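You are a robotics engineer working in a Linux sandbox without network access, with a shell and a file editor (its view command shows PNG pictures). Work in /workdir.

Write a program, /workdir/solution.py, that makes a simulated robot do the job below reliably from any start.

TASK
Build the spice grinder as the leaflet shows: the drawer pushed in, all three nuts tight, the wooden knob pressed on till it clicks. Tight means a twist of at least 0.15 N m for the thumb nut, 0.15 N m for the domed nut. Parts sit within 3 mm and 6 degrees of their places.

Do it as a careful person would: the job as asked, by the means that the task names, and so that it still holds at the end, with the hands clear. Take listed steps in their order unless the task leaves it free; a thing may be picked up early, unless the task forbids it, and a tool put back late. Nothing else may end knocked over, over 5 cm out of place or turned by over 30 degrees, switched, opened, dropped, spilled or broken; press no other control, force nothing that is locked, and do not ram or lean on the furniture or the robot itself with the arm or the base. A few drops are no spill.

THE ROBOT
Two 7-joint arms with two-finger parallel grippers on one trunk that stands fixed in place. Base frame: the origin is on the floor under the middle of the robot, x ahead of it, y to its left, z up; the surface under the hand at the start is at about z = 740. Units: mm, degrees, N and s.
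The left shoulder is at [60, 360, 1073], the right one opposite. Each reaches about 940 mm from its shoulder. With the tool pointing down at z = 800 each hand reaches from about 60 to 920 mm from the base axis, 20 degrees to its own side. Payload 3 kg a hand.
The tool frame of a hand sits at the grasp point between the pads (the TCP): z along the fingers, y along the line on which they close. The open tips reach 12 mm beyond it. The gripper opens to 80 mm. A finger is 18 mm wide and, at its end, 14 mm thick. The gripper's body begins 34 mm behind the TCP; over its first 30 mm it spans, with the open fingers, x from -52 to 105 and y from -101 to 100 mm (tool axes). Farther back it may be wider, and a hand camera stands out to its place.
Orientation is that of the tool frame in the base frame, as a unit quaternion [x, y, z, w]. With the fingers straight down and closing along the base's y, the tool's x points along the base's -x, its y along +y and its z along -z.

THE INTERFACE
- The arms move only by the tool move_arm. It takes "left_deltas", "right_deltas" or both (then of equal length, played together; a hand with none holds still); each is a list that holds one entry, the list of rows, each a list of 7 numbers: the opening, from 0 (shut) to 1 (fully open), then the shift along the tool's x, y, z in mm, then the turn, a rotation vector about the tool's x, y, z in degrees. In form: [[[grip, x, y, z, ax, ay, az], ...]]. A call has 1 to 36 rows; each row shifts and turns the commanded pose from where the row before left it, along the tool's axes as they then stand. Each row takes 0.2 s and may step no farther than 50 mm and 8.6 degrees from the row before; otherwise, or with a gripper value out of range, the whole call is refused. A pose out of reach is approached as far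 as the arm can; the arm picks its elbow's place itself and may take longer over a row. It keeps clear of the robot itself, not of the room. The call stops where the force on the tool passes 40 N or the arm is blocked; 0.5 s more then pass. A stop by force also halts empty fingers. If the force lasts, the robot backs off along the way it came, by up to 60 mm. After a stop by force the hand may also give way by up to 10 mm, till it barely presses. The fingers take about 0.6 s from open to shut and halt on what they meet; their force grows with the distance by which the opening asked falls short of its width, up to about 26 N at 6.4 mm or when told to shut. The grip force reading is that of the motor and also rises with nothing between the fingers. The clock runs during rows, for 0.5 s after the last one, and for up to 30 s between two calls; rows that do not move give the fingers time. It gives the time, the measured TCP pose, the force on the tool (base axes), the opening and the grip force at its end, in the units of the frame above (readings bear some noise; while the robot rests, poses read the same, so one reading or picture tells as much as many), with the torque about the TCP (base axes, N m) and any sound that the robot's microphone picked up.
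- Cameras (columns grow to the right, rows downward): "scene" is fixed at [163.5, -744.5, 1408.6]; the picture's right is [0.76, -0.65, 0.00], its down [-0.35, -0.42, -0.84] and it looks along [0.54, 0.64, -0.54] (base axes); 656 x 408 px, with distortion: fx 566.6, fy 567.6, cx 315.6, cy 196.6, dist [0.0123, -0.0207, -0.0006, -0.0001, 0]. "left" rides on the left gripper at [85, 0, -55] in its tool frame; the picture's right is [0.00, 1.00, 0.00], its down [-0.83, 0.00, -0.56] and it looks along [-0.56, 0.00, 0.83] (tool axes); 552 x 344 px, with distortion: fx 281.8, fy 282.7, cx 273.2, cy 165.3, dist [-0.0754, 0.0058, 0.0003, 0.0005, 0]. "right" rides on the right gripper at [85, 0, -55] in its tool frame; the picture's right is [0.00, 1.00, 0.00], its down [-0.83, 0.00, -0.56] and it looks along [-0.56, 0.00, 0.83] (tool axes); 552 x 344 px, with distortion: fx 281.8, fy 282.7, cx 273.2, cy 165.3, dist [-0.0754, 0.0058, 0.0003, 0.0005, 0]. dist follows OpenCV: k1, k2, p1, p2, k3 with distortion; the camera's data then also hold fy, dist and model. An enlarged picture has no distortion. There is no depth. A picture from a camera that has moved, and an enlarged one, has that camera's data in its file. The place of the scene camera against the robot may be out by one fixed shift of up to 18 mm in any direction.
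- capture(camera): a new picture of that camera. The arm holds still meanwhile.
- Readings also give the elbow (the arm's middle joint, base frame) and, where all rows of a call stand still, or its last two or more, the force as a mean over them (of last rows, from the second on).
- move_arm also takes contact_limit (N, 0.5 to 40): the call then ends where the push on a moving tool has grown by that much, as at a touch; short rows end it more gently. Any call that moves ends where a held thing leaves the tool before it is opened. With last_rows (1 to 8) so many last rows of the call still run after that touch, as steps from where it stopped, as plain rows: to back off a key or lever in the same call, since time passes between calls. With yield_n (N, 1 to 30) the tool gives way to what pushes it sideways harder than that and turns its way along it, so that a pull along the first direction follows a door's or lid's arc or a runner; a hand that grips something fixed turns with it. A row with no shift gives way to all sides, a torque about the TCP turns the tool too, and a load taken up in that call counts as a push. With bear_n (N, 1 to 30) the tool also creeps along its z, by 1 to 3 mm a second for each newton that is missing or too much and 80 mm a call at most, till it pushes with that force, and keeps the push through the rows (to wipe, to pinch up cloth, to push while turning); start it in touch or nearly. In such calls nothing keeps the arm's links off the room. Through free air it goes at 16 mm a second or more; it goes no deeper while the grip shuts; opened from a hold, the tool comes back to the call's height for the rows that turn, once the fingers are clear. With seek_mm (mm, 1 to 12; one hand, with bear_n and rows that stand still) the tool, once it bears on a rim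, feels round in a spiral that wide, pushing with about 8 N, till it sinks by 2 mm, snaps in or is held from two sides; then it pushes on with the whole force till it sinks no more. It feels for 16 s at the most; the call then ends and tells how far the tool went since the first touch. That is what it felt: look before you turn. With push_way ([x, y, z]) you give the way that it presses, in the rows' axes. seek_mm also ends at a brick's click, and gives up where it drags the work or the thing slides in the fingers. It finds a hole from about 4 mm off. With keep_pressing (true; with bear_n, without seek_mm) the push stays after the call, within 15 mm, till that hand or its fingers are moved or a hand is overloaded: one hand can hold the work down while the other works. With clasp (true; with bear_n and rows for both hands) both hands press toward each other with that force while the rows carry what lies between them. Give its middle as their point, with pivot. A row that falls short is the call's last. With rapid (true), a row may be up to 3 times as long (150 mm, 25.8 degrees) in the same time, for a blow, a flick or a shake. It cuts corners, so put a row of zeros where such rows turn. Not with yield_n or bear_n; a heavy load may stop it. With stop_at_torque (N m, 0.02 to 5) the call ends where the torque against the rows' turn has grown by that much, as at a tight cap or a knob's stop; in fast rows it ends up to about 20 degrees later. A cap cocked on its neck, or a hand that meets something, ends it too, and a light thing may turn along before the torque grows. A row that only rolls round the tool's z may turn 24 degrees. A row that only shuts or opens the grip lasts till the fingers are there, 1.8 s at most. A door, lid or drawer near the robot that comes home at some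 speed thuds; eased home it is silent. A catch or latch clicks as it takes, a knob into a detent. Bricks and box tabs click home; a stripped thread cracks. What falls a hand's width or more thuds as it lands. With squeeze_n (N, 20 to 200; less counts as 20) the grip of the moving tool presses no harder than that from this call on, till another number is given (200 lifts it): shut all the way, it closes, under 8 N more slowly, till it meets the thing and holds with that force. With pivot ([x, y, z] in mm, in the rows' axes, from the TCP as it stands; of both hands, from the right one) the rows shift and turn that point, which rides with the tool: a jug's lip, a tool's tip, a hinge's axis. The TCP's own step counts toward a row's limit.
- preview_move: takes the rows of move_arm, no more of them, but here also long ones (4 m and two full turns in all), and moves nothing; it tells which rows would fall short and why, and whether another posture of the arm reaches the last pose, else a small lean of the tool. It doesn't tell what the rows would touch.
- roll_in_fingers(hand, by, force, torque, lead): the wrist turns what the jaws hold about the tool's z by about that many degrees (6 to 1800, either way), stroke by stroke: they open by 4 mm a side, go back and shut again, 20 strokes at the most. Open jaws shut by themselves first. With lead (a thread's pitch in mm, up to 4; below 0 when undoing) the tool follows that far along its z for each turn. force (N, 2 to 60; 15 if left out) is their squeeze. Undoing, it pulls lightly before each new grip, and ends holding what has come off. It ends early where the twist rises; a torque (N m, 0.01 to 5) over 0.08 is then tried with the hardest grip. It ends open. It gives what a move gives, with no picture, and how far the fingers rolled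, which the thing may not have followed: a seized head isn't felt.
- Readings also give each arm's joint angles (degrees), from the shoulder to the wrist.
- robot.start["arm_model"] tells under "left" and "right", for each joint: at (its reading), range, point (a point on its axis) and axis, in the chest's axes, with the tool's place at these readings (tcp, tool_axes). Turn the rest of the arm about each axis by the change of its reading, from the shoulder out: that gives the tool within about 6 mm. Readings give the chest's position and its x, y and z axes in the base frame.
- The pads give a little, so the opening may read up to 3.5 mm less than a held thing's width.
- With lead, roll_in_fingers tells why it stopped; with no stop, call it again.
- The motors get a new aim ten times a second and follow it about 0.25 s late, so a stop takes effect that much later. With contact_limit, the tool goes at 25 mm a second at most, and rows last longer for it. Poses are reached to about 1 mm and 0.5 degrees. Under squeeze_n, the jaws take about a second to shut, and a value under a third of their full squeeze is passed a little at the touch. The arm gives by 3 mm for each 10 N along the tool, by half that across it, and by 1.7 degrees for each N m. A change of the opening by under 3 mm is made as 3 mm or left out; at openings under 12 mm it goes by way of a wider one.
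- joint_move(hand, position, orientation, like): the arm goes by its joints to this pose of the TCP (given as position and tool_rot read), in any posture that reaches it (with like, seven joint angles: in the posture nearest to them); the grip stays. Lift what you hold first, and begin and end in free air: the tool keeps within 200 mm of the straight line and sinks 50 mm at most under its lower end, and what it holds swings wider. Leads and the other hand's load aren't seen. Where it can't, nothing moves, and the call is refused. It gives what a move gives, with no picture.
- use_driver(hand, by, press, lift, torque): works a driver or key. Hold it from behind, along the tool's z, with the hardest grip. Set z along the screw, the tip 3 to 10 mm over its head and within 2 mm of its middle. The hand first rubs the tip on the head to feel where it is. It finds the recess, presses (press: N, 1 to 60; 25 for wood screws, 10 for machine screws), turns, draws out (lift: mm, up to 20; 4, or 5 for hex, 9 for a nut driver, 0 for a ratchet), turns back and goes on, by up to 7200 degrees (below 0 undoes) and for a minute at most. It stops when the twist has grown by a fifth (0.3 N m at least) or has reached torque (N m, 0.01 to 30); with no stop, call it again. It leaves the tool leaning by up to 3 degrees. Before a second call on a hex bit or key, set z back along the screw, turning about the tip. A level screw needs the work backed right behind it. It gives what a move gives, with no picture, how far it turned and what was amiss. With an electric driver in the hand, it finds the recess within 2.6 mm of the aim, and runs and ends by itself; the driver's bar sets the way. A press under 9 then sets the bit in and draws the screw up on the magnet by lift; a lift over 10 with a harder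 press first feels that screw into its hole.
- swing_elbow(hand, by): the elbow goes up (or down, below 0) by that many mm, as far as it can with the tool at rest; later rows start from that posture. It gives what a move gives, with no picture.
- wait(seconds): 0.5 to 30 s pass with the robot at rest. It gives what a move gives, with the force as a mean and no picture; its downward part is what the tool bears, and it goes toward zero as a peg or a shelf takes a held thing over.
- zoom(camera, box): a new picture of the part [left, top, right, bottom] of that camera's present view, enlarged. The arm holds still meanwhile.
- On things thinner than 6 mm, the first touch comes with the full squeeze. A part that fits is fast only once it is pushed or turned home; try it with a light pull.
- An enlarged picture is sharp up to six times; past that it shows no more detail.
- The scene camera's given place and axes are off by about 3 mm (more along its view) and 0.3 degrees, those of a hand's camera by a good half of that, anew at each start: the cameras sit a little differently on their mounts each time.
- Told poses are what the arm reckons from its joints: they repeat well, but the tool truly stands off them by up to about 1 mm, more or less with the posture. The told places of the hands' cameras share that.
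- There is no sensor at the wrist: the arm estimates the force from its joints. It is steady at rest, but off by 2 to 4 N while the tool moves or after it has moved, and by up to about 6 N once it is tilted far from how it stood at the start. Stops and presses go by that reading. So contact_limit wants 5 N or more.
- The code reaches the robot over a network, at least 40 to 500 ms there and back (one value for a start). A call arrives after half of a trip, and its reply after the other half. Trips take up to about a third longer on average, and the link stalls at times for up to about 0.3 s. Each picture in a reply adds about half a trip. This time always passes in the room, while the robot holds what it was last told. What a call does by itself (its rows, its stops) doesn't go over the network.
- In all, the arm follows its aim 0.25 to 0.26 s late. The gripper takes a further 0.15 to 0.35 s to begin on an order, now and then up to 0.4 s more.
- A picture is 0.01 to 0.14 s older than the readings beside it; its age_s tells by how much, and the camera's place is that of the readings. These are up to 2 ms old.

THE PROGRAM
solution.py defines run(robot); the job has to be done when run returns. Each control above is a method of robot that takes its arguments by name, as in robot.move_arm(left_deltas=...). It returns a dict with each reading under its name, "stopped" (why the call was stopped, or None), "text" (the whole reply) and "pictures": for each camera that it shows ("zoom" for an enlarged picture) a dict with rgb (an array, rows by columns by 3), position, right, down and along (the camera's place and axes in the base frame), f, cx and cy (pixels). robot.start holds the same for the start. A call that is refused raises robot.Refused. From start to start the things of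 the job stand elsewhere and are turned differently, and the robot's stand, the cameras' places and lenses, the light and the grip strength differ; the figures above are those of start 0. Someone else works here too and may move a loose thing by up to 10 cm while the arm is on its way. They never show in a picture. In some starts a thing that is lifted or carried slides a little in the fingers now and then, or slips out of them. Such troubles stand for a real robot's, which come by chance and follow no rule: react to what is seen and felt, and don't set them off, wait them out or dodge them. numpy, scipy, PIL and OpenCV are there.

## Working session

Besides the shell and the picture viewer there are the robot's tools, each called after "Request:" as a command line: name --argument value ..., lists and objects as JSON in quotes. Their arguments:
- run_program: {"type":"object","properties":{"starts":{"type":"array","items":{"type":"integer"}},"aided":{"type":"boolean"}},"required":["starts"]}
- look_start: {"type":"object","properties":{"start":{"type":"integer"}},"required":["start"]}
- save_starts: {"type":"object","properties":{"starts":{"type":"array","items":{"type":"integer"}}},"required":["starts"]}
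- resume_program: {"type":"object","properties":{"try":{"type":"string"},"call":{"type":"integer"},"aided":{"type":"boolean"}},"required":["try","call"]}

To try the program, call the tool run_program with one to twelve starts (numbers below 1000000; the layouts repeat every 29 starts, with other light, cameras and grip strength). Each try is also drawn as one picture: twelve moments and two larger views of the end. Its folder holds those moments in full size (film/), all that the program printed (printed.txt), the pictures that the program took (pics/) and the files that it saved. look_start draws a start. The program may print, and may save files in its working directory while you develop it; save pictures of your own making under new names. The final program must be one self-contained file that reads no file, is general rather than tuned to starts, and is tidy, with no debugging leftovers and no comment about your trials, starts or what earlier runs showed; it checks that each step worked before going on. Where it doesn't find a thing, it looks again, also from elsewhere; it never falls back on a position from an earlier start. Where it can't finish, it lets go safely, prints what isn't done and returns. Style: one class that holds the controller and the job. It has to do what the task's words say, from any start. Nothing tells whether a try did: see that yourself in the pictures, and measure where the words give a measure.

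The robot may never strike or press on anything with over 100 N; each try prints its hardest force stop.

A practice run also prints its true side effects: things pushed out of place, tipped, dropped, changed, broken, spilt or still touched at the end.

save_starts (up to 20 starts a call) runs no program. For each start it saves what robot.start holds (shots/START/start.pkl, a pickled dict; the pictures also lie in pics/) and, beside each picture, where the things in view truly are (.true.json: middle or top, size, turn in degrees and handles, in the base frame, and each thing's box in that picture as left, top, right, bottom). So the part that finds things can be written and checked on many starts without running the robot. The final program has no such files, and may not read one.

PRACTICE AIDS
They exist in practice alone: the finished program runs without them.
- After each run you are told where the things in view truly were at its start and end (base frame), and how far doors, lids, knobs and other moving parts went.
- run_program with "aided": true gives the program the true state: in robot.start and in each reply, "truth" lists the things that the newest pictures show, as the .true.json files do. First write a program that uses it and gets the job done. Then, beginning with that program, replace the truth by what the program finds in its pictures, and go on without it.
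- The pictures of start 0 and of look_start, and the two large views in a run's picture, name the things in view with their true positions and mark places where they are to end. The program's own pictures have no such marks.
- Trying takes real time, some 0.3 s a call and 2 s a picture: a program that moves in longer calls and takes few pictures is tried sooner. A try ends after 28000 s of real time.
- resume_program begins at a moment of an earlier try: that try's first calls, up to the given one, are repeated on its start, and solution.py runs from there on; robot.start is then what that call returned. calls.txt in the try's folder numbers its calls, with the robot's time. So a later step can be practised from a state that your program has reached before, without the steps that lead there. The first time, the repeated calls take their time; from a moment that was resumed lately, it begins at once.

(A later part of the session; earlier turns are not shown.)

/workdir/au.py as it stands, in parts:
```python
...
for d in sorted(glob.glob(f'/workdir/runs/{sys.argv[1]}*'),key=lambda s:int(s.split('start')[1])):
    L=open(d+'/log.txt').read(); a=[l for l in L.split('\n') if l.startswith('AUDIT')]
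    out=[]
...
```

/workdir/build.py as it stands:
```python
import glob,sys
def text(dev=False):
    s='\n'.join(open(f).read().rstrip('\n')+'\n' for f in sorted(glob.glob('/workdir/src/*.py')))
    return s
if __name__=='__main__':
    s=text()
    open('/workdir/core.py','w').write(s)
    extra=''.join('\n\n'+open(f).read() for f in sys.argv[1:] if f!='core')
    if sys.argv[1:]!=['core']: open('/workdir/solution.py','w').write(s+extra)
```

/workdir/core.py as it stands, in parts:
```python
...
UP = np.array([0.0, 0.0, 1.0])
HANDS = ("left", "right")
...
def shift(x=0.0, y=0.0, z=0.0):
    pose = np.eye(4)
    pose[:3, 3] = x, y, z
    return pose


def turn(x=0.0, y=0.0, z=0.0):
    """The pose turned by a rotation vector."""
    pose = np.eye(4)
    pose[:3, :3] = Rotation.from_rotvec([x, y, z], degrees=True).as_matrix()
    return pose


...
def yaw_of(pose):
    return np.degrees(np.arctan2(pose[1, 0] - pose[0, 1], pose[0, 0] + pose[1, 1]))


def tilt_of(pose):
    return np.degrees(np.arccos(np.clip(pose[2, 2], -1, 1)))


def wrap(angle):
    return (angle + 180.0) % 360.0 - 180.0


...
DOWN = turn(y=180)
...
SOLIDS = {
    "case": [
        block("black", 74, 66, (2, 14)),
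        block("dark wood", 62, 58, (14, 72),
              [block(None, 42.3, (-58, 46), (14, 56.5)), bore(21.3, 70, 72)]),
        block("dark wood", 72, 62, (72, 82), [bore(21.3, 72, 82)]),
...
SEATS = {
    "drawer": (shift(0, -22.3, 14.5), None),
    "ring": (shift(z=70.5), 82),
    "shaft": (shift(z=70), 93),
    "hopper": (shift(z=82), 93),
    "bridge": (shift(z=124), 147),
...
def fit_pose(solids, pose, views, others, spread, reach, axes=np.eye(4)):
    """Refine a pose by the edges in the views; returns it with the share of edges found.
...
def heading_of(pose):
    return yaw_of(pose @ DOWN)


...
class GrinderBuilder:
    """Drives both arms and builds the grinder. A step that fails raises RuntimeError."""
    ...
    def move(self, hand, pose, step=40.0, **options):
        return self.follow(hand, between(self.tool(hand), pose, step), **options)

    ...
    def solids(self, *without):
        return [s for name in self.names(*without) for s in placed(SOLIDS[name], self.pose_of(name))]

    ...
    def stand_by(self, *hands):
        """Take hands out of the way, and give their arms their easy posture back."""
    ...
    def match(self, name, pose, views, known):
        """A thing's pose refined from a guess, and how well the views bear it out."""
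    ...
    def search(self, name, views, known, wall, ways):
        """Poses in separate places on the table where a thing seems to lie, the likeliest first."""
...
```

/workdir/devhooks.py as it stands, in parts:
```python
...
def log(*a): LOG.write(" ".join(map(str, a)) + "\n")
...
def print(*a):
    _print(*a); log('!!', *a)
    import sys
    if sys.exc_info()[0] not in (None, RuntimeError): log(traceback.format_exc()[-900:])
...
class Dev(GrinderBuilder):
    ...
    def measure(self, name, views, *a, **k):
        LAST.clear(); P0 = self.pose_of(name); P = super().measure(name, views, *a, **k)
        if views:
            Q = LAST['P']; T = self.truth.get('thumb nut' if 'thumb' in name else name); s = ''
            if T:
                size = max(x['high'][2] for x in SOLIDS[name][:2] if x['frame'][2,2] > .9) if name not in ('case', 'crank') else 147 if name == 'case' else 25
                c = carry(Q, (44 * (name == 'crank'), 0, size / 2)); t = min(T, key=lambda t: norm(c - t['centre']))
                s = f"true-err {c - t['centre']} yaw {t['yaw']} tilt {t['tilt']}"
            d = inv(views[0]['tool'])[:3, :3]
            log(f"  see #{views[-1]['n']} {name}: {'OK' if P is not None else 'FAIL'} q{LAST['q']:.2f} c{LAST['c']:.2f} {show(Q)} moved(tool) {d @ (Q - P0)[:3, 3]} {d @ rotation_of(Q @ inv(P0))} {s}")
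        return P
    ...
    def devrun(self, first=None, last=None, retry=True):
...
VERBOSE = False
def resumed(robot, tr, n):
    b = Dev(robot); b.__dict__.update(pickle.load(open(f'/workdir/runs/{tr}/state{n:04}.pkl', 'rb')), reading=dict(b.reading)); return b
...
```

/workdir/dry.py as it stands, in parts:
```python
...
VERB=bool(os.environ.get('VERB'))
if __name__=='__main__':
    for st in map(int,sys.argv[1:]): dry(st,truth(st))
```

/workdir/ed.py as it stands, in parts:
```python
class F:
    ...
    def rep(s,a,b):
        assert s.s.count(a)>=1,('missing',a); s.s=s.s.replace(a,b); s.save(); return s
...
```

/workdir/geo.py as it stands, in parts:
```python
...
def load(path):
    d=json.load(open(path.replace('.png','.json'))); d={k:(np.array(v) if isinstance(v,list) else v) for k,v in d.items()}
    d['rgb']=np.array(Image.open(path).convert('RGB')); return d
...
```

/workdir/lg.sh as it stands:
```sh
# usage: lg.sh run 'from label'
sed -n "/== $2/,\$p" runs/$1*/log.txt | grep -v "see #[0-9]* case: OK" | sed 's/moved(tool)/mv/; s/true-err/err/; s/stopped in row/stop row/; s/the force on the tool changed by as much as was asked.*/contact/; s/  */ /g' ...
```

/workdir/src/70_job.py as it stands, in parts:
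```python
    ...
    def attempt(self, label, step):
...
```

```bash
cd /workdir && cat > /tmp/e.py <<'EOF'
from ed import F
f=F('70')
f.rep('''        top = shift(*own[np.argmin(norm(own - own.mean(axis=0) - 30 * UP, axis=1))])
        touches = [top @ turn(z=heading) @ DOWN @ turn(y=lean) @ shift(9 * np.sign(lean), 0, -12)
                   for heading in range(0, 360, 30) for lean in (-20, 20, 40, 55)]
''','''        stances = [turn(z=heading) @ DOWN @ turn(y=lean) @ shift(9 * np.sign(lean), 0, -12)
                   for heading in range(0, 360, 30) for lean in (-20, 20, 40, 55)]
''').rep('''                continue
            costs = np.array([sum(''','''                continue
            aim = own.mean(axis=0) + 30 * UP - 4 * way / length
            touches = shift(*own[np.argmin(norm(own - aim, axis=1))]) @ stances
            costs = np.array([sum(''').rep("shift(*way) @ start, 5), 7)","shift(*way) @ start, 5), 10)")
EOF
python /tmp/e.py; cat src/30_edges.py; for r in 066_start91 066_start102; do sh lg.sh $r "right shaft" 200; done
```

```text
# ---------------------------------------------------------------- measuring by edges

def project(view, points):
    """Pixels of points in a view, and whether each lies in the picture."""
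    x, y, depth = np.moveaxis(carry(inv(view["camera"]), points), -1, 0)
    x, y = x / np.maximum(depth, 1.0), y / np.maximum(depth, 1.0)
    k1, k2, p1, p2, k3 = view["dist"]
    square = np.minimum(x * x + y * y, 2.0)
    gain = 1 + square * (k1 + square * (k2 + square * k3))
    u = view["cx"] + view["fx"] * (x * gain + 2 * p1 * x * y + p2 * (square + 2 * x * x))
    v = view["cy"] + view["fy"] * (y * gain + 2 * p2 * x * y + p1 * (square + 2 * y * y))
    height, width = view["rgb"].shape[:2]
    shown = (depth > 1) & (u > 2) & (u < width - 3) & (v > 2) & (v < height - 3)
    return np.stack([u, v], axis=-1), shown


def sample(image, pixels):
    return cv2.remap(image, pixels.astype(np.float32), None, cv2.INTER_LINEAR,
                     borderMode=cv2.BORDER_REPLICATE)


def visible_edges(solids, view, others):
    """Points, tangents and weights of the edges of placed solids that a view shows."""
    eye = view["camera"][:3, 3]
    size = max(np.max(solid["high"] - solid["low"]) for solid in solids)
    lines = [line for solid in solids for line in solid_edges(solid, eye, 0.6 + size / 50)]
    points, tangents = (np.vstack([line[k] for line in lines]) for k in (0, 1))
    sharp = np.concatenate([np.full(len(line[0]), line[2]) for line in lines])
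    beyond = points + 0.8 * (points - eye) / norm(points - eye, axis=1)[:, None]
    crease = np.any([inside(s, carry(inv(s["frame"]), beyond), 0.02) for s in solids], axis=0)
    keep = project(view, points)[1] & (sharp | ~crease)
    keep[keep] = ~hidden(points[keep], eye, solids + others + view["hands"])
    return points[keep], tangents[keep], np.where(crease, 0.4, 1.0)[keep]


def edge_evidence(view, points, tangents, reach):
    """Contrast across each model edge, at offsets of up to reach mm to both sides.

    Returns the offsets, the contrast there, and each edge's sideways direction.
    """
    pixels = project(view, points)[0]
    along = project(view, points + 0.1 * tangents)[0] - pixels
    along /= norm(along, axis=1)[:, None] + 1e-9
    across = along[:, ::-1] * (1, -1)
    moves = np.stack([project(view, points + 0.1 * axis)[0] - pixels for axis in np.eye(3)], 1)
    sideways = np.einsum("nij,nj->ni", moves, across) / 0.1
    scale = norm(sideways, axis=1)
    blur = max(0.7, np.median(scale) * reach / 14)
    image = cv2.GaussianBlur(view["rgb"].astype(np.float32), (0, 0), blur)
    offsets = np.linspace(-reach, reach, 41)
    line = pixels[:, None] + across[:, None] * (scale[:, None] * offsets)[..., None]
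    sides = [sum(sample(image, line + (side * across + k * along)[:, None] * blur)
                 for k in (-2, 0, 2)) / 3 for side in (-1, 1)]
    contrast = norm(sides[1] - sides[0], axis=-1) / (norm(sides[0] + sides[1], axis=-1) + 120)
    return offsets, contrast, sideways / scale[:, None]


def contrast_peaks(offsets, contrast):
    """Place and strength (0 to 1) of every local peak; strength 0 elsewhere."""
    before, peak, after = contrast[:, :-2], contrast[:, 1:-1], contrast[:, 2:]
    is_peak = (peak > before) & (peak >= after)
    nudge = 0.5 * (before - after) / np.minimum(before - 2 * peak + after, -1e-9)
    place = offsets[1:-1] + np.clip(nudge, -1, 1) * (offsets[1] - offsets[0])
    return place, is_peak * peak ** 2 / (peak ** 2 + 0.022 ** 2)


def solve_edges(place, strength, weight, jacobian, spread, drift, width, search):
    """The small move that lays the most model edges on peaks, within a prior spread."""
    step = np.zeros(6)
    if search:
        grid = np.arange(-24, 25) * width / 4
        score = (strength[:, None] * np.exp(-0.5 * ((grid[:, None] - place[:, None]) / width) ** 2))
        score = score.max(axis=2) * weight[:, None]
        draws = np.random.default_rng(0).normal(size=(600, 6)) * spread
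        for shrink in (1.0, 0.4, 0.15):
            trials = np.vstack([step, step + draws * shrink])
            cells = np.clip(np.rint(jacobian @ trials.T * 4 / width) + 24, 0, 48).astype(int)
            total = np.take_along_axis(score, cells, axis=1).sum(axis=0) / weight.sum()
            step = trials[np.argmax(total - 0.004 * (((trials + drift) / spread) ** 2).sum(axis=1))]
    for _ in range(8):
        error = place - (jacobian @ step)[:, None]
        belief = strength * np.exp(-0.5 * (error / width) ** 2)
        belief *= (weight / (belief.sum(axis=1) + 0.25))[:, None] * 30 / weight.sum() / width ** 2
        normal = jacobian.T @ (belief.sum(axis=1)[:, None] * jacobian) + np.diag(spread ** -2.0)
        pull = jacobian.T @ (belief * error).sum(axis=1) - (step + drift) / spread ** 2
        step = step + np.linalg.solve(normal, pull)
    error = place - (jacobian @ step)[:, None]
    return step, (strength * np.exp(-0.5 * (error / width) ** 2)).max(axis=1)


def fit_pose(solids, pose, views, others, spread, reach, axes=np.eye(4)):
    """Refine a pose by the edges in the views; returns it with the share of edges found.

    spread holds the likely shifts and turns along the given axes, and reach is how
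    far an edge may be from where the pose puts it.
    """
    spread, axes, drift = np.array(spread, float), axes[:3, :3], np.zeros(6)
    middle = np.mean([carry(s["frame"], (s["low"] + s["high"]) / 2) for s in solids], axis=0)
    distance = min(norm(view["camera"][:3, 3] - pose[:3, 3]) / view["fx"] for view in views)
    finest = max(1.2, 3.6 * distance)
    for stage, span in enumerate(np.geomspace(max(reach, finest), finest, 3)):
        centre, found = carry(pose, middle), []
        for view in views:
            points, tangents, weight = visible_edges(placed(solids, pose), view, others)
            if len(points):
                offsets, contrast, sideways = edge_evidence(view, points, tangents, span)
                levers = np.radians(np.cross(points - centre, sideways))
                found.append((*contrast_peaks(offsets, contrast), weight,
                              np.hstack([sideways @ axes, levers @ axes])))
        if sum(len(entry[0]) for entry in found) < 25:
            return pose, 0.0
        place, strength, weight, jacobian = (np.concatenate(column) for column in zip(*found))
        step, support = solve_edges(place, strength, weight, jacobian, spread, drift,
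                                    span / 6, search=stage == 0)
        drift += step
        pose = shift(*(centre + axes @ step[:3])) @ turn(*(axes @ step[3:])) @ shift(*-centre) @ pose
    return pose, float(np.average(support, weights=weight ** 3))


def edge_tally(solids, view, others):
    """The edges of placed solids that a view bears out, less those that it does not."""
    points, tangents, weight = visible_edges(solids, view, others)
    if not len(points):
        return 0.0
    place, strength = contrast_peaks(*edge_evidence(view, points, tangents, 1.5)[:2])
    return weight @ ((strength * np.exp(-8 * place ** 2)).max(axis=1) - 0.2)

== right shaft (call 623, 1305 s, real 1363)
 see #626 crank: OK q0.69 c0.74 [686.24 59.27 890.86] y-84.20 t3.14 mv [ 1.28 -1.33 -1.56] [-3.23 0.19 -1.89] err [-0.27 -1.12 -0.06] yaw -85.0 tilt 3
 sighted crank True [ 1.33 0.08 151.38] y1.45 t3.10
 #631 1315s r {'contact_limit': 10} p[686.4, 59.2, 916.4] F[-1.4, -3.5, 2.0] gap 36.8 
 #632 1317s r {'contact_limit': 6} p[686.4, 71.6, 917.4] F[-0.5, -6.9, 2.2] gap 37.6 
 see #636 crank: OK q0.56 c0.79 [686.09 60.12 890.94] y-79.22 t2.31 mv [-0.16 0.72 -0.2 ] [ 0.8 -0.08 -5.09] err [ 0.37 -0.57 -1.35] yaw -81.0 tilt 0
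 sighted crank True [ 0.61 0.22 151.58] y6.54 t2.32
== swing back (call 636, 1322 s, real 1380)
 see #639 crank: OK q0.67 c0.79 [686.04 59.96 891.33] y-79.13 t2.45 mv [ 0.26 -0.1 -0.05] [-0.13 -0.29 -0.12] err [ 0.36 -0.74 -1.05] yaw -81.0 tilt 0
 sighted crank True [ 0.74 -0.02 151.63] y6.67 t2.47
 #641 1328s r {'contact_limit': 10} p[685.7, 59.4, 917.2] F[-1.5, -0.7, 0.6] gap 36.8 
 see #650 crank: OK q0.60 c0.75 [685.99 60.16 890.57] y-86.28 t2.50 mv [-0.06 -0.08 0.55] [ 0.01 -0.08 0.58] err [ 0.76 -0.25 -1.81] yaw -88.0 tilt 0
 sighted crank True [ 0.81 -0.05 151.08] y-0.58 t2.47
 see #653 crank: OK q0.68 c0.79 [685.75 59.98 890.95] y-86.26 t2.51 mv [ 0.37 0.01 -0.46] [-0.03 0.14 -0. ] err [ 0.57 -0.43 -1.46] yaw -88.0 tilt 0
 sighted crank True [ 0.8 -0.42 151.54] y-0.58 t2.48
== end (call 657, 1345 s, real 1400)
AUDIT drawe [0.5, 0.2, -1.0] t0 y0; ring [1.0, -0.1, -0.5] t0; shaft [0.9, -1.1, -0.5] t0; hoppe [0.0, 0.0, 0.0] t0; bridg [-0.1, -1.0, 0.0] t0; colla [0.9, -1.1, -0.5] t0; crank [1.0, -2.1, 0.5] t0 y
== right shaft (call 1034, 2529 s, real 2124)
 see #1037 crank: OK q0.58 c0.72 [699.53 75.8 890.2 ] y-139.87 t2.42 mv [ 0.08 -1. -0.61] [-0.61 0.46 -0.68] err [-0.47 -0.89 -1.17] yaw -140.0 tilt 2
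 sighted crank True [ 1.53 0.27 150.88] y-0.45 t2.48
 #1039 2542s r {'contact_limit': 10} p[699.4, 75.2, 916.4] F[1.4, 3.3, 1.4] gap 36.7 
 #1043 2548s r {'contact_limit': 6} p[707.2, 82.4, 915.9] F[-1.5, 1.9, 0.2] gap 36.7 stop row 8 (right hand): contact
 see #1047 crank: OK q0.57 c0.73 [700.83 76.22 889.09] y-140.03 t0.09 mv [-0.27 0.51 0.8 ] [ 2.38 -0.1 0.31] err [ 0.09 -1.04 -1.46] yaw -140.0 tilt 0
 sighted crank True [ 1.01 0.54 150.08] y-0.75 t0.15
== swing back (call 1047, 2553 s, real 2137)
 see #1050 crank: OK q0.61 c0.72 [700.9 76.07 889.21] y-139.96 t0.15 mv [ 0.07 -0.05 -0. ] [-0.07 0.07 -0.04] err [ 0.19 -1.26 -1.4 ] yaw -140.0 tilt 0
 sighted crank True [ 1.06 0.47 150.08] y-0.72 t0.25
 #1055 2571s r {'by': 9.220893485209217} p[450.5, -519.5, 1159.7] F[3.8, 2.8, -2.3] gap 79.9 
== end (call 1055, 2571 s, real 2144)
AUDIT drawe [0.2, -0.4, -1.0] t0 y0; ring [0.8, -0.7, -0.5] t0; shaft [0.8, -0.7, -0.5] t0; hoppe [-0.7, -0.8, 0.0] t0; bridg [-0.0, -0.0, 0.0] t0; colla [0.8, -0.7, -0.5] t0; crank [0.0, -1.2, 0.5] t
```

```bash
cd /workdir && ls runs | awk -F_ '{print $1}' | uniq -c | tail -30 | tr '\n' ';'; cat > t50.py <<'EOF'
from dv import *
import re
def loadv(d,n):
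    v=pickle.load(open(f'{d}/v{n:04}.pkl','rb')); v['rgb']=np.ascontiguousarray(cv2.imdecode(v['png'],1)[...,::-1]); return v
def cases(pat):
    for d in sorted(glob.glob(pat)):
        if not os.path.exists(d+'/log.txt'): continue
        L=open(d+'/log.txt').read()
        if '== swing (' not in L: continue
        label=None
        for l in L[L.index('== swing ('):].split('\n'):
            if l.startswith('== '): label=l[3:].split(' (')[0]
            m=re.match(r'  see #(\d+) crank: OK',l)
            if m and 'true-err' in l and label in ('swing back','right shaft'): yield d,int(m[1]),label
if __name__=='__main__':
    C=list(cases('runs/06*')); print(len(C)); 
    rows=[]
    for d,n,label in C:
        L=[l for l in open(d+'/log.txt') if l.startswith(f'  see #{n} crank')][0]
        m=re.search(r'q([\d.]+) c.* y(-?[\d.]+) t([\d.]+) moved.* yaw (-?[\d.]+) tilt (\d+)',L); q,y,t,Y,T=map(float,m.groups())
        v=loadv(d,n); h=wrap(heading_of(v['tool'])-Y)
        rows.append((d[5:],n,label,q,round(wrap(y-Y),1),t,T,round(h)))
    for r in rows:
        if abs(r[4])>1.1: print(*r)
    print(np.std([r[4] for r in rows]))
EOF
python t50.py
```

```text
      1 037;     10 038;     10 039;      1 040;     10 041;      1 042;      4 043;      4 044;      2 045;     12 046;      1 047;      1 048;      1 049;     12 050;      1 051;      1 052;      1 053;      4 054;      1 055;      1 056;      1 057;      1 058;      1 059;     12 060;      1 061;      1 062;      1 063;      1 064;      1 065;     12 066;92
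060_start62 608 swing back 0.49 1.6 3.06 0.0 31
060_start66 576 right shaft 0.55 1.9 2.7 0.0 88
060_start66 579 swing back 0.71 1.6 2.5 0.0 92
060_start66 587 swing back 0.64 1.2 2.6 0.0 91
060_start67 585 right shaft 0.68 2.0 2.4 0.0 92
060_start68 569 right shaft 0.56 1.4 2.72 2.0 91
060_start68 578 right shaft 0.62 1.7 2.45 0.0 92
060_start71 535 right shaft 0.72 -1.2 2.77 2.0 -91
060_start71 543 right shaft 0.64 -2.4 2.71 0.0 -92
060_start71 546 swing back 0.62 -2.1 2.24 0.0 -122
060_start72 593 right shaft 0.67 2.3 2.89 0.0 90
060_start72 596 swing back 0.58 2.2 2.42 0.0 93
060_start72 608 swing back 0.68 2.3 2.86 0.0 93
060_start72 611 swing back 0.7 2.2 2.75 0.0 93
060_start74 621 right shaft 0.64 -1.9 2.44 0.0 -88
066_start76 649 swing back 0.62 1.7 2.34 0.0 61
066_start76 657 swing back 0.62 1.7 2.21 0.0 61
066_start76 660 swing back 0.59 1.8 2.16 0.0 61
066_start77 708 right shaft 0.79 1.4 1.94 0.0 91
066_start77 711 swing back 0.77 1.9 2.7 0.0 90
066_start87 658 right shaft 0.69 -2.1 2.22 0.0 -90
066_start87 661 swing back 0.66 -2.2 2.49 0.0 -93
066_start87 670 swing back 0.65 -1.6 2.56 0.0 -93
066_start87 673 swing back 0.6 -1.2 1.97 0.0 -123
066_start89 765 right shaft 0.66 1.7 2.41 0.0 88
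066_start91 636 right shaft 0.56 1.8 2.31 0.0 87
066_start91 639 swing back 0.67 1.9 2.45 0.0 92
066_start91 650 swing back 0.6 1.7 2.5 0.0 92
066_start91 653 swing back 0.68 1.7 2.51 0.0 92
066_start92 658 swing back 0.65 1.6 2.0 0.0 62
066_start94 881 right shaft 0.65 -2.4 2.32 0.0 -93
066_start96 644 right shaft 0.69 -1.6 2.49 0.0 -93
066_start98 682 right shaft 0.78 1.5 2.43 0.0 90
066_start98 685 swing back 0.68 1.3 1.96 0.0 91
066_start99 830 right shaft 0.62 2.0 2.54 1.0 91
1.174220471017162
```

```bash
cd /workdir && cat > t51.py <<'EOF'
from t50 import *
C=list(cases('runs/06*'))
class R: pass
def builder(v):
    r=R(); r.start=ST; b=GrinderBuilder(r); b.fitted=dict(v['fitted']); b.loose={n:P for n,P in v['poses'].items() if n not in b.fitted}; return b
ST=pickle.load(open('/workdir/shots/1/start.pkl','rb'))
out=[]
for d,n,label in C[int(sys.argv[1])::2]:
    V=[loadv(d,n-1),loadv(d,n)]; b=builder(V[1]); T=V[1]['truth']['crank'][0]
    others=b.solids('crank'); hub=b.loose['case']@SEATS['crank'][0]
    y0=T['yaw']-yaw_of(b.loose['case']); res=[]
    for dr in (0,2.5):
        for dy in (0,-3,3):
            g=hub@turn(z=y0+dy+1)@shift(20)@turn(y=dr)@shift(-20)
            P,q=fit_pose(SOLIDS['crank'],g,V,others,(1,1,.7,.8,.8,2),7)
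            res.append((q,wrap(yaw_of(P)-T['yaw']),tilt_of(P)))
    out.append((d,n,T['tilt'],round(wrap(heading_of(V[1]['tool'])-T['yaw'])),np.array(res)))
pickle.dump(out,open(f'/tmp/cr{sys.argv[1]}.pkl','wb'))
EOF
OMP_NUM_THREADS=1 python t51.py 0 & OMP_NUM_THREADS=1 python t51.py 1; wait; cat > t52.py <<'EOF'
import pickle,numpy as np
O=pickle.load(open('/tmp/cr0.pkl','rb'))+pickle.load(open('/tmp/cr1.pkl','rb'))
def pick(r,order,enough,m=.02):
    best=None;e=-1
    for k in order:
        if r[k,0]>e+m: best,e=r[k],r[k,0]
        if e>enough: break
    return best
for name,order,en in (('cur',(3,0,4,1,5,2),.62),('zero first',(0,3,1,4,2,5),.62),('zero all',(0,3,1,4,2,5),1),('2.5 all',(3,0,4,1,5,2),1),('zero only',(0,1,2),.62)):
    for T in (0,1):
        E=np.array([pick(o[4],order,en) for o in O if (o[2]>1)==T]); print(name,T,len(E),'yaw rms %.2f max %.2f'%(np.sqrt((E[:,1]**2).mean()),abs(E[:,1]).max()),'tilt',E[:,2].mean().round(2),E[:,2].std().round(2),(abs(E[:,1])>1.2).sum())
for o in O[::4]: print(o[0][5:],o[1:4],o[4][[0,3]].round(2).tolist())
EOF
python t52.py
```

```text
cur 0 62 yaw rms 1.51 max 2.33 tilt 2.39 0.5 37
cur 1 30 yaw rms 0.71 max 1.42 tilt 2.5 0.63 1
zero first 0 62 yaw rms 0.85 max 2.04 tilt 0.9 0.77 9
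zero first 1 30 yaw rms 0.66 max 1.42 tilt 1.84 1.09 1
zero all 0 62 yaw rms 0.89 max 2.04 tilt 1.02 0.88 11
zero all 1 30 yaw rms 0.72 max 1.42 tilt 2.28 0.91 1
2.5 all 0 62 yaw rms 1.49 max 2.33 tilt 2.18 0.78 36
2.5 all 1 30 yaw rms 0.71 max 1.42 tilt 2.43 0.73 1
zero only 0 62 yaw rms 0.60 max 1.31 tilt 0.53 0.23 2
zero only 1 30 yaw rms 0.58 max 1.17 tilt 0.88 0.48 0
060_start59 (616, 2, 90) [[0.55, -0.44, 0.77], [0.66, 0.87, 2.89]]
060_start62 (608, 0, 31) [[0.49, 0.73, 0.68], [0.48, 1.44, 2.83]]
060_start67 (585, 0, 92) [[0.69, 0.72, 0.36], [0.67, 2.05, 2.46]]
060_start71 (543, 0, -92) [[0.64, -1.21, 0.81], [0.63, -2.33, 2.68]]
060_start74 (621, 0, -88) [[0.62, -0.53, 0.26], [0.64, -2.01, 2.53]]
060_start75 (643, 2, 120) [[0.53, -0.32, 0.06], [0.59, 0.74, 2.28]]
066_start76 (660, 0, 61) [[0.59, 0.7, 0.11], [0.59, 1.78, 2.12]]
066_start87 (673, 0, -123) [[0.6, -0.22, 0.1], [0.6, -1.27, 2.0]]
066_start91 (639, 0, 92) [[0.65, 0.69, 0.48], [0.66, 1.98, 2.62]]
066_start94 (874, 2, -91) [[0.47, 1.17, 0.11], [0.53, -0.55, 2.67]]
066_start98 (672, 2, 89) [[0.53, -1.2, 0.71], [0.6, -0.04, 2.64]]
066_start99 (846, 2, -120) [[0.54, 0.91, 0.24], [0.53, 0.0, 1.79]]
060_start62 (582, 3, 89) [[0.52, -1.24, 0.83], [0.62, 0.15, 3.05]]
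060_start66 (587, 0, 91) [[0.61, -0.17, 0.59], [0.64, 1.16, 2.59]]
060_start68 (593, 0, 0) [[0.72, -0.24, 0.51], [0.68, -0.24, 2.18]]
060_start72 (608, 0, 93) [[0.67, 0.87, 0.73], [0.69, 2.1, 2.59]]
060_start75 (629, 1, 87) [[0.56, -0.55, 0.61], [0.59, 0.8, 2.68]]
066_start76 (646, 0, 89) [[0.6, 0.87, 0.69], [0.59, 2.27, 2.67]]
066_start87 (658, 0, -90) [[0.67, -0.92, 0.68], [0.67, -2.24, 2.42]]
066_start89 (784, 0, -179) [[0.57, 0.39, 0.22], [0.58, 0.31, 2.43]]
066_start92 (647, 0, 61) [[0.58, -0.49, 0.3], [0.58, 0.75, 2.49]]
066_start96 (637, 2, -90) [[0.5, 0.65, 0.52], [0.56, -0.83, 2.84]]
066_start99 (821, 2, 90) [[0.67, -0.61, 0.83], [0.77, 0.54, 2.61]]
```

```bash
cd /workdir && cat > t53.py <<'EOF'
import glob,re,os,collections,numpy as np
S=collections.defaultdict(list)
for d in sorted(glob.glob('runs/06[06]*')):
    L=open(d+'/log.txt').read()
    if '== swing (' not in L: continue
    label=None;k=0
    for l in L[L.index('== swing ('):].split('\n'):
        if l.startswith('== '): label=l[3:].split(' (')[0]; k=0
        if 'bear_n' in l and label=='knob': label='knob pressed'
        m=re.match(r'  see #(\d+) crank: OK q([\d.]+) c.* y(-?[\d.]+) t([\d.]+) moved.* yaw (-?[\d.]+) tilt (\d+)',l)
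        if m: S[label].append((int(m[6]),float(m[4]),(float(m[3])-float(m[5])+180)%360-180))
for k,v in S.items():
    v=np.array(v)
    for T in sorted(set(v[:,0])):
        w=v[v[:,0]==T]; print(k,T,len(w),'tilt',w[:,1].mean().round(1),w[:,1].std().round(1),'yaw rms',np.sqrt((w[:,2]**2).mean()).round(2))
EOF
python t53.py; for r in 066_start99 060_start59 060_start75; do sh lg.sh $r "right shaft" 200 | grep -v "see\|sighted" | head -4; done; grep -h -A8 "== right shaft" runs/06[06]*/log.txt | grep "'contact_limit': 6" | cut -c1-130
```

```text
swing 0.0 67 tilt 1.0 0.9 yaw rms 0.71
swing 1.0 32 tilt 1.5 1.0 yaw rms 0.74
knob 0.0 28 tilt 0.8 0.6 yaw rms 0.53
knob 1.0 14 tilt 1.1 0.9 yaw rms 4.9
knob 2.0 6 tilt 1.7 1.0 yaw rms 0.24
knob pressed 2.0 17 tilt 1.5 1.1 yaw rms 0.66
knob pressed 3.0 2 tilt 1.5 0.9 yaw rms 0.67
right shaft 0.0 17 tilt 2.1 0.8 yaw rms 1.72
right shaft 1.0 2 tilt 2.6 0.0 yaw rms 1.51
right shaft 2.0 18 tilt 2.7 0.2 yaw rms 0.82
right shaft 3.0 3 tilt 3.0 0.1 yaw rms 0.48
swing back 0.0 37 tilt 2.2 0.7 yaw rms 1.37
swing back 1.0 6 tilt 1.6 0.7 yaw rms 0.54
swing back 2.0 9 tilt 1.6 1.0 yaw rms 0.51
RECOVER 0.0 1 tilt 0.7 0.0 yaw rms 0.03
RECOVER 1.0 7 tilt 2.1 0.8 yaw rms 0.18
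RECOVERED 0.0 2 tilt 1.3 0.3 yaw rms 0.21
RECOVERED 3.0 1 tilt 2.5 0.0 yaw rms 0.52
== right shaft (call 818, 1866 s, real 1765)
 #824 1877s r {'contact_limit': 10} p[619.7, 36.0, 917.5] F[0.7, 1.0, 0.7] gap 36.9 
 #826 1880s r {'contact_limit': 6} p[627.5, 42.7, 916.5] F[-0.9, -1.2, 0.2] gap 37.1 stop row 7 (right hand): contact
== swing back (call 830, 1885 s, real 1777)
== right shaft (call 613, 1552 s, real 1376)
 #620 1564s r {'contact_limit': 10} p[581.0, 19.9, 917.3] F[-0.3, 1.4, 1.4] gap 37.0 
 #625 1570s r {'contact_limit': 6} p[584.7, 28.1, 917.2] F[-2.8, -2.0, 0.5] gap 37.3 stop row 7 (right hand): contact
== swing back (call 629, 1575 s, real 1389)
== right shaft (call 618, 1483 s, real 1307)
 #624 1494s l {'contact_limit': 10} p[699.6, 21.2, 917.6] F[0.0, -0.9, 0.8] gap 37.0 
 #625 1497s l {'contact_limit': 6} p[707.7, 24.9, 916.7] F[-1.6, -2.4, -0.5] gap 37.2 stop row 8 (left hand): contact
== swing back (call 629, 1501 s, real 1320)
   #625 1570s r {'contact_limit': 6} p[584.7, 28.1, 917.2] F[-2.8, -2.0, 0.5] gap 37.3 stopped in row 7 (right hand): the force on
   #587 1355s r {'contact_limit': 6} p[686.8, 70.2, 917.5] F[-1.0, -1.0, 0.1] gap 37.8 stopped in row 8 (right hand): the force on
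   #572 1286s r {'contact_limit': 6} p[625.1, 47.6, 918.0] F[0.1, -3.1, 1.0] gap 37.1 stopped in row 8 (right hand): the force on 
   #581 1345s r {'contact_limit': 6} p[613.7, 46.1, 918.7] F[0.7, -1.5, 0.3] gap 36.7 stopped in row 8 (right hand): the force on 
   #574 1465s r {'contact_limit': 6} p[611.4, 6.5, 918.0] F[3.9, -0.9, 0.2] gap 37.6 stopped in row 8 (right hand): the force on t
   #539 1513s r {'contact_limit': 6} p[647.1, -21.3, 917.0] F[1.8, -0.6, -0.2] gap 36.6 stopped in row 8 (right hand): the force o
   #589 1351s r {'contact_limit': 6} p[685.2, 26.9, 918.3] F[-1.2, -1.7, -2.3] gap 37.0 stopped in row 8 (right hand): the force o
   #617 1338s r {'contact_limit': 6} p[650.0, 77.9, 917.8] F[-0.6, 0.4, -0.4] gap 37.6 stopped in row 8 (right hand): the force on
   #625 1497s l {'contact_limit': 6} p[707.7, 24.9, 916.7] F[-1.6, -2.4, -0.5] gap 37.2 stopped in row 8 (left hand): the force on
   #1043 2548s r {'contact_limit': 6} p[707.2, 82.4, 915.9] F[-1.5, 1.9, 0.2] gap 36.7 stopped in row 8 (right hand): the force on
   #642 1331s r {'contact_limit': 6} p[579.0, 70.5, 918.2] F[-0.8, -2.4, 1.1] gap 37.6 stopped in row 8 (right hand): the force on
   #704 1489s r {'contact_limit': 6} p[646.5, 3.7, 917.2] F[-2.1, -0.3, -0.4] gap 37.7 stopped in row 8 (right hand): the force on
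   #654 1648s r {'contact_limit': 6} p[689.1, 24.5, 917.9] F[-1.1, 0.4, -0.7] gap 37.4 stopped in row 8 (right hand): the force on
   #761 1685s r {'contact_limit': 6} p[603.6, -6.5, 918.4] F[-1.0, -2.2, 1.9] gap 37.7 stopped in row 8 (right hand): the force on
   #632 1317s r {'contact_limit': 6} p[686.4, 71.6, 917.4] F[-0.5, -6.9, 2.2] gap 37.6  
   #640 1438s r {'contact_limit': 6} p[555.9, 106.4, 917.3] F[1.4, -1.3, -0.9] gap 37.4 stopped in row 8 (right hand): the force o
   #877 1728s l {'contact_limit': 6} p[693.2, 101.4, 916.3] F[-0.2, 0.2, 1.5] gap 36.8 stopped in row 8 (left hand): the force on 
   #640 1422s l {'contact_limit': 6} p[652.2, 17.3, 917.6] F[2.9, -0.1, 0.0] gap 37.0 stopped in row 8 (left hand): the force on t
   #678 1337s r {'contact_limit': 6} p[624.6, 50.5, 917.2] F[1.4, -0.4, -0.4] gap 37.1 stopped in row 7 (right hand): the force on
   #826 1880s r {'contact_limit': 6} p[627.5, 42.7, 916.5] F[-0.9, -1.2, 0.2] gap 37.1 stopped in row 7 (right hand): the force on
```

```bash
cd /workdir && cat > /tmp/e.py <<'EOF'
from ed import F
f=F('70')
f.rep('''        droops = [shift(20) @ turn(y=angle) @ shift(-20) for angle in ((2.5, 0) if clamped else (13, 7, 1))]
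''','''        angles = (0,) if self.righted else (2.5, 0) if clamped else (13, 7, 1)
        droops = [shift(20) @ turn(y=angle) @ shift(-20) for angle in angles]
''').rep('''@ around, step=2, contact_limit=6)
        self.move(hand, around, step=1)
''','''@ around, step=2, contact_limit=9)
        self.move(hand, around, step=1)
        self.righted = True
''')
f.rep('''        for finish in (self.free_hands, *(functools.partial(self.stand_by, hand) for hand in HANDS)):
            with contextlib.suppress(Exception):
                finish()
''','''        self.attempt("let go", self.free_hands)
        for hand in HANDS:
            with contextlib.suppress(Exception):
                self.stand_by(hand)
''')
F('60').rep('''        self.clicked = False
''','''        self.clicked = False
        self.righted = False
''')
EOF
python /tmp/e.py; sed -n '/def attempt/,$p' src/70_job.py
```

```text
    def attempt(self, label, step):
        self.headroom = 0
        for tries in range(8):
            try:
                if tries:
                    self.recover()
                step()
                return True
            except Exception as trouble:
                print(f"{label}: {trouble}")
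                self.mishaps += [self.approach] if self.approach else []
                self.approach = None
        return False

    def build(self):
        steps = self.steps()
        while steps and self.attempt(*steps[0]):
            del steps[0]
        self.attempt("let go", self.free_hands)
        for hand in HANDS:
                self.stand_by(hand)
        print("Not done: " + ", ".join(label for label, _ in steps) if steps else "The grinder is built.")


def run(robot):
    GrinderBuilder(robot).build()
```

```bash
cd /workdir && cat > e1.py <<'EOF'
def run(robot):
    global VERBOSE; VERBOSE=True
    resumed(robot,'066_start88',358).devrun('bushing','bushing')
EOF
python build.py devhooks.py e1.py; ls runs/066_start88/state03*
```

```text
runs/066_start88/state0319.pkl
runs/066_start88/state0358.pkl
runs/066_start88/state0375.pkl
runs/066_start88/state0377.pkl
runs/066_start88/state0379.pkl
runs/066_start88/state0381.pkl
runs/066_start88/state0383.pkl
runs/066_start88/state0385.pkl
runs/066_start88/state0387.pkl
```

Request:
resume_program --try "066_start88" --call 358 --aided true

```text
start 88: the program ran to its end; ended at 843 s after 54 calls; force stops 0; side effects: none; picture: runs/067_start88/film.png
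truly, at the start (base frame, mm): spice grinder case middle [707.0, 22.0, 813.0], turned -96.0 degrees; grinder drawer middle [673.0, 173.0, 762.0], turned -89.0 degrees; grinding ring middle [474.0, 1.0, 751.0], turned 90.0 degrees; cone shaft middle [758.0, 293.0, 791.0], turned -108.0 degrees; copper hopper middle [505.0, 264.0, 761.0], turned 15.0 degrees; iron bridge middle [729.0, -165.0, 754.0], turned -102.0 degrees; white bushing middle [835.0, 12.0, 747.0], turned -68.0 degrees; notched collar middle [745.0, -362.0, 744.0], turned 55.0 degrees; red crank middle [596.0, -285.0, 752.0], turned 74.0 degrees; thumb nut middle [529.0, -313.0, 747.0], turned 17.0 degrees; thumb nut middle [579.0, -118.0, 747.0], turned 94.0 degrees; domed nut middle [546.0, 50.0, 749.0], turned 24.0 degrees; wooden knob middle [504.0, -146.0, 754.0], turned -142.0 degrees; grinder parts rest middle [702.0, -159.0, 745.0], turned -102.0 degrees
truly, at the end (base frame, mm): spice grinder case middle [581.0, 21.0, 813.0], turned -104.0 degrees; grinder drawer middle [560.0, 27.0, 776.0], turned -104.0 degrees; grinding ring middle [581.0, 21.0, 821.0], turned 120.0 degrees; cone shaft middle [581.0, 21.0, 861.0], turned -107.0 degrees; copper hopper middle [581.0, 21.0, 843.0], turned 30.0 degrees; iron bridge middle [581.0, 21.0, 868.0], turned -105.0 degrees; white bushing middle [581.0, 21.0, 874.0], turned 158.0 degrees; notched collar middle [745.0, -362.0, 744.0], turned 55.0 degrees; red crank middle [596.0, -285.0, 752.0], turned 74.0 degrees; thumb nut middle [596.0, 79.0, 879.0], turned -29.0 degrees; thumb nut middle [566.0, -37.0, 879.0], turned 156.0 degrees; domed nut middle [440.0, -100.0, 749.0], turned 24.0 degrees; wooden knob middle [504.0, -146.0, 754.0],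 turned -142.0 degrees; grinder parts rest middle [702.0, -160.0, 745.0], turned -102.0 degrees
```

```bash
cd /workdir && grep "ARM\|pick\|put\|!!" runs/067_start88/log.txt | sed 's/F\[.*gap [0-9.]* //; s/\.0//g' | cut -c1-190 | head -32
```

```text
 pick bushing left at [835.  12. 763.] heading 105 lean [ 0. 40. -0.]
   #359 773s r {} p[560.7, -245.1, 975.5]   ARM real [26, 1, -13, 132, 0, 46, -29] c48 model [9, 1, 4, 132, -0, 46, -29] c48 el [-1, 2, -0]
   #360 775s r {} p[476, -466.6, 974.5]   ARM real [13, -14, -28, 148, -9, 45, -17] c48 model [-17, -12, 2, 148, 1, 44, -24] c48 el [-9, -37, -3]
   #361 777s r {} p[449.9, -520, 1159.9]   ARM real [6, -28, -24, 131, -12, 75, -12] c48 model [-24, -25, 2, 131, 0, 74, -22] c48 el [-23, -67, -6]
   #362 779s l {} p[498.6, 412, 975.4]   ARM real [0, -7, -7, 140, 1, 54, 12] c48 model [-12, -7, 5, 140, 3, 54, 11] c48 el [-1, 7, -1]
   #363 782s l {} p[628.6, 218.3, 975]   ARM real [8, 17, 1, 110, 24, 64, 56] c48 model [3, 17, 6, 110, 22, 63, 57] c48 el [-1, -8, -0]
   #364 784s l {} p[805.6, 60.2, 976.2]   ARM real [14, 46, 4, 71, 40, 53, 94] c48 model [11, 45, 7, 72, 37, 51, 95] c48 el [-1, -7, -2]
   #365 785s l {} p[827.9, 40.3, 974.6]   ARM real [16, 50, 4, 65, 42, 49, 98] c48 model [13, 50, 8, 66, 38, 48, 100] c48 el [-2, -7, -1]
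   #367 788s l {} p[826.7, 38.1, 797]   ARM real [15, 68, 7, 59, 45, 40, 89] c48 model [14, 68, 9, 59, 42, 39, 90] c48 el [-1, -3, 0]
   #369 789s l {} p[829.4, 36.1, 793.2]   ARM real [15, 70, 7, 56, 44, 41, 91] c48 model [14, 70, 9, 56, 41, 40, 92] c48 el [-1, -4, -1]
   #370 790s l {} p[829, 35.7, 791.7]   ARM real [15, 70, 7, 56, 44, 41, 90] c48 model [14, 70, 9, 56, 42, 40, 91] c48 el [-1, -4, -1]
   #371 792s l {'contact_limit': 10} p[835.3, 12.6, 762.7]   ARM real [18, 80, 6, 42, 42, 43, 95] c34 model [16, 80, 9, 42, 38, 42, 96] c33 el [-1, -3, -2]
   #372 793s l {} p[835.2, 12.5, 762.5]   ARM real [18, 80, 6, 42, 42, 43, 95] c34 model [16, 80, 9, 42, 38, 42, 96] c33 el [-1, -3, -2]
   #373 795s l {} p[834.8, 12.2, 781]   ARM real [17, 76, 6, 46, 42, 43, 95] c45 model [16, 76, 9, 47, 39, 41, 95] c44 el [-1, -3, -3]
 put down [739.95 1403 740.  ] y-300 t00
   #374 797s l {} p[751.7, 124.6, 782.7]   ARM real [4, 58, 10, 76, 40, 55, 63] c48 model [6, 58, 8, 76, 42, 56, 62] c48 el [1, 5, -1]
   #375 798s l {} p[740.3, 139.6, 780.7]   ARM real [3, 57, 10, 78, 38, 57, 59] c48 model [4, 57, 8, 78, 40, 58, 58] c48 el [1, 6, -1]
   #377 799s l {} p[740, 139.9, 774.5]   ARM real [2, 58, 10, 77, 39, 58, 58] c48 model [4, 58, 8, 77, 41, 58, 57] c48 el [1, 6, -2]
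   #378 800s l {} p[740.5, 140.8, 773.7]   ARM real [2, 59, 10, 76, 39, 58, 58] c48 model [4, 58, 8, 76, 41, 59, 57] c48 el [1, 6, -2]
   #379 801s l {} p[740.4, 140.8, 773.6]   ARM real [2, 58, 10, 77, 39, 58, 58] c48 model [4, 58, 8, 77, 41, 58, 57] c48 el [1, 6, -1]
   #380 802s l {} p[739.7, 139.7, 774.6]   ARM real [2, 58, 10, 77, 39, 58, 58] c48 model [4, 58, 8, 77, 41, 59, 57] c48 el [0, 6, -1]
   #381 804s l {'contact_limit': 6} p[740.2, 140.2, 762.9] stopped in row 5 (left hand): the force on the tool changed by as much as was asked; the c  ARM real [2, 60, 11, 76, 39, 57, 58] c4
   #382 805s l {} p[740.1, 140.2, 762.9]   ARM real [2, 60, 11, 76, 39, 57, 58] c48 model [4, 59, 8, 76, 42, 58, 56] c48 el [1, 7, -2]
   #383 806s l {} p[747.8, 169.3, 796.5]   ARM real [-0, 56, 10, 77, 38, 61, 58] c48 model [2, 56, 7, 77, 40, 61, 57] c48 el [1, 6, -1]
 pick bushing left at [740. 140. 760.] heading 0 lean [ 0. -0. -0.]
   #384 809s l {} p[649.4, 161.7, 974.8]   ARM real [3, 26, 9, 98, 26, 71, 55] c48 model [5, 25, 6, 98, 27, 71, 55] c48 el [1, 5, -0]
   #385 811s l {} p[667, 146, 975.4]   ARM real [10, 26, 10, 96, -0, 66, 34] c48 model [13, 26, 6, 96, 2, 66, 33] c48 el [3, 6, -1]
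   #386 812s l {} p[739.8, 139.8, 975.2]   ARM real [10, 35, 10, 83, -6, 62, 22] c48 model [13, 34, 6, 84, -4, 62, 20] c48 el [3, 7, -1]
   #388 814s l {} p[739.9, 140.2, 804.8]   ARM real [11, 49, 8, 85, -8, 46, 23] c48 model [13, 49, 6, 85, -6, 46, 21] c48 el [2, 6, -0]
   #390 815s l {} p[739.1, 139.2, 797.8]   ARM real [12, 50, 8, 84, -9, 46, 23] c48 model [13, 50, 6, 85, -6, 46, 22] c48 el [1, 5, -1]
   #391 816s l {} p[740.4, 139.4, 798.1]   ARM real [12, 50, 8, 85, -9, 46, 23] c48 model [13, 50, 6, 85, -6, 45, 22] c48 el [1, 6, -1]
   #392 817s l {} p[739.5, 140.4, 798.1]   ARM real [11, 50, 8, 85, -8, 46, 22] c48 model [13, 50, 6, 85, -6, 46, 21] c48 el [2, 7, -1]
```

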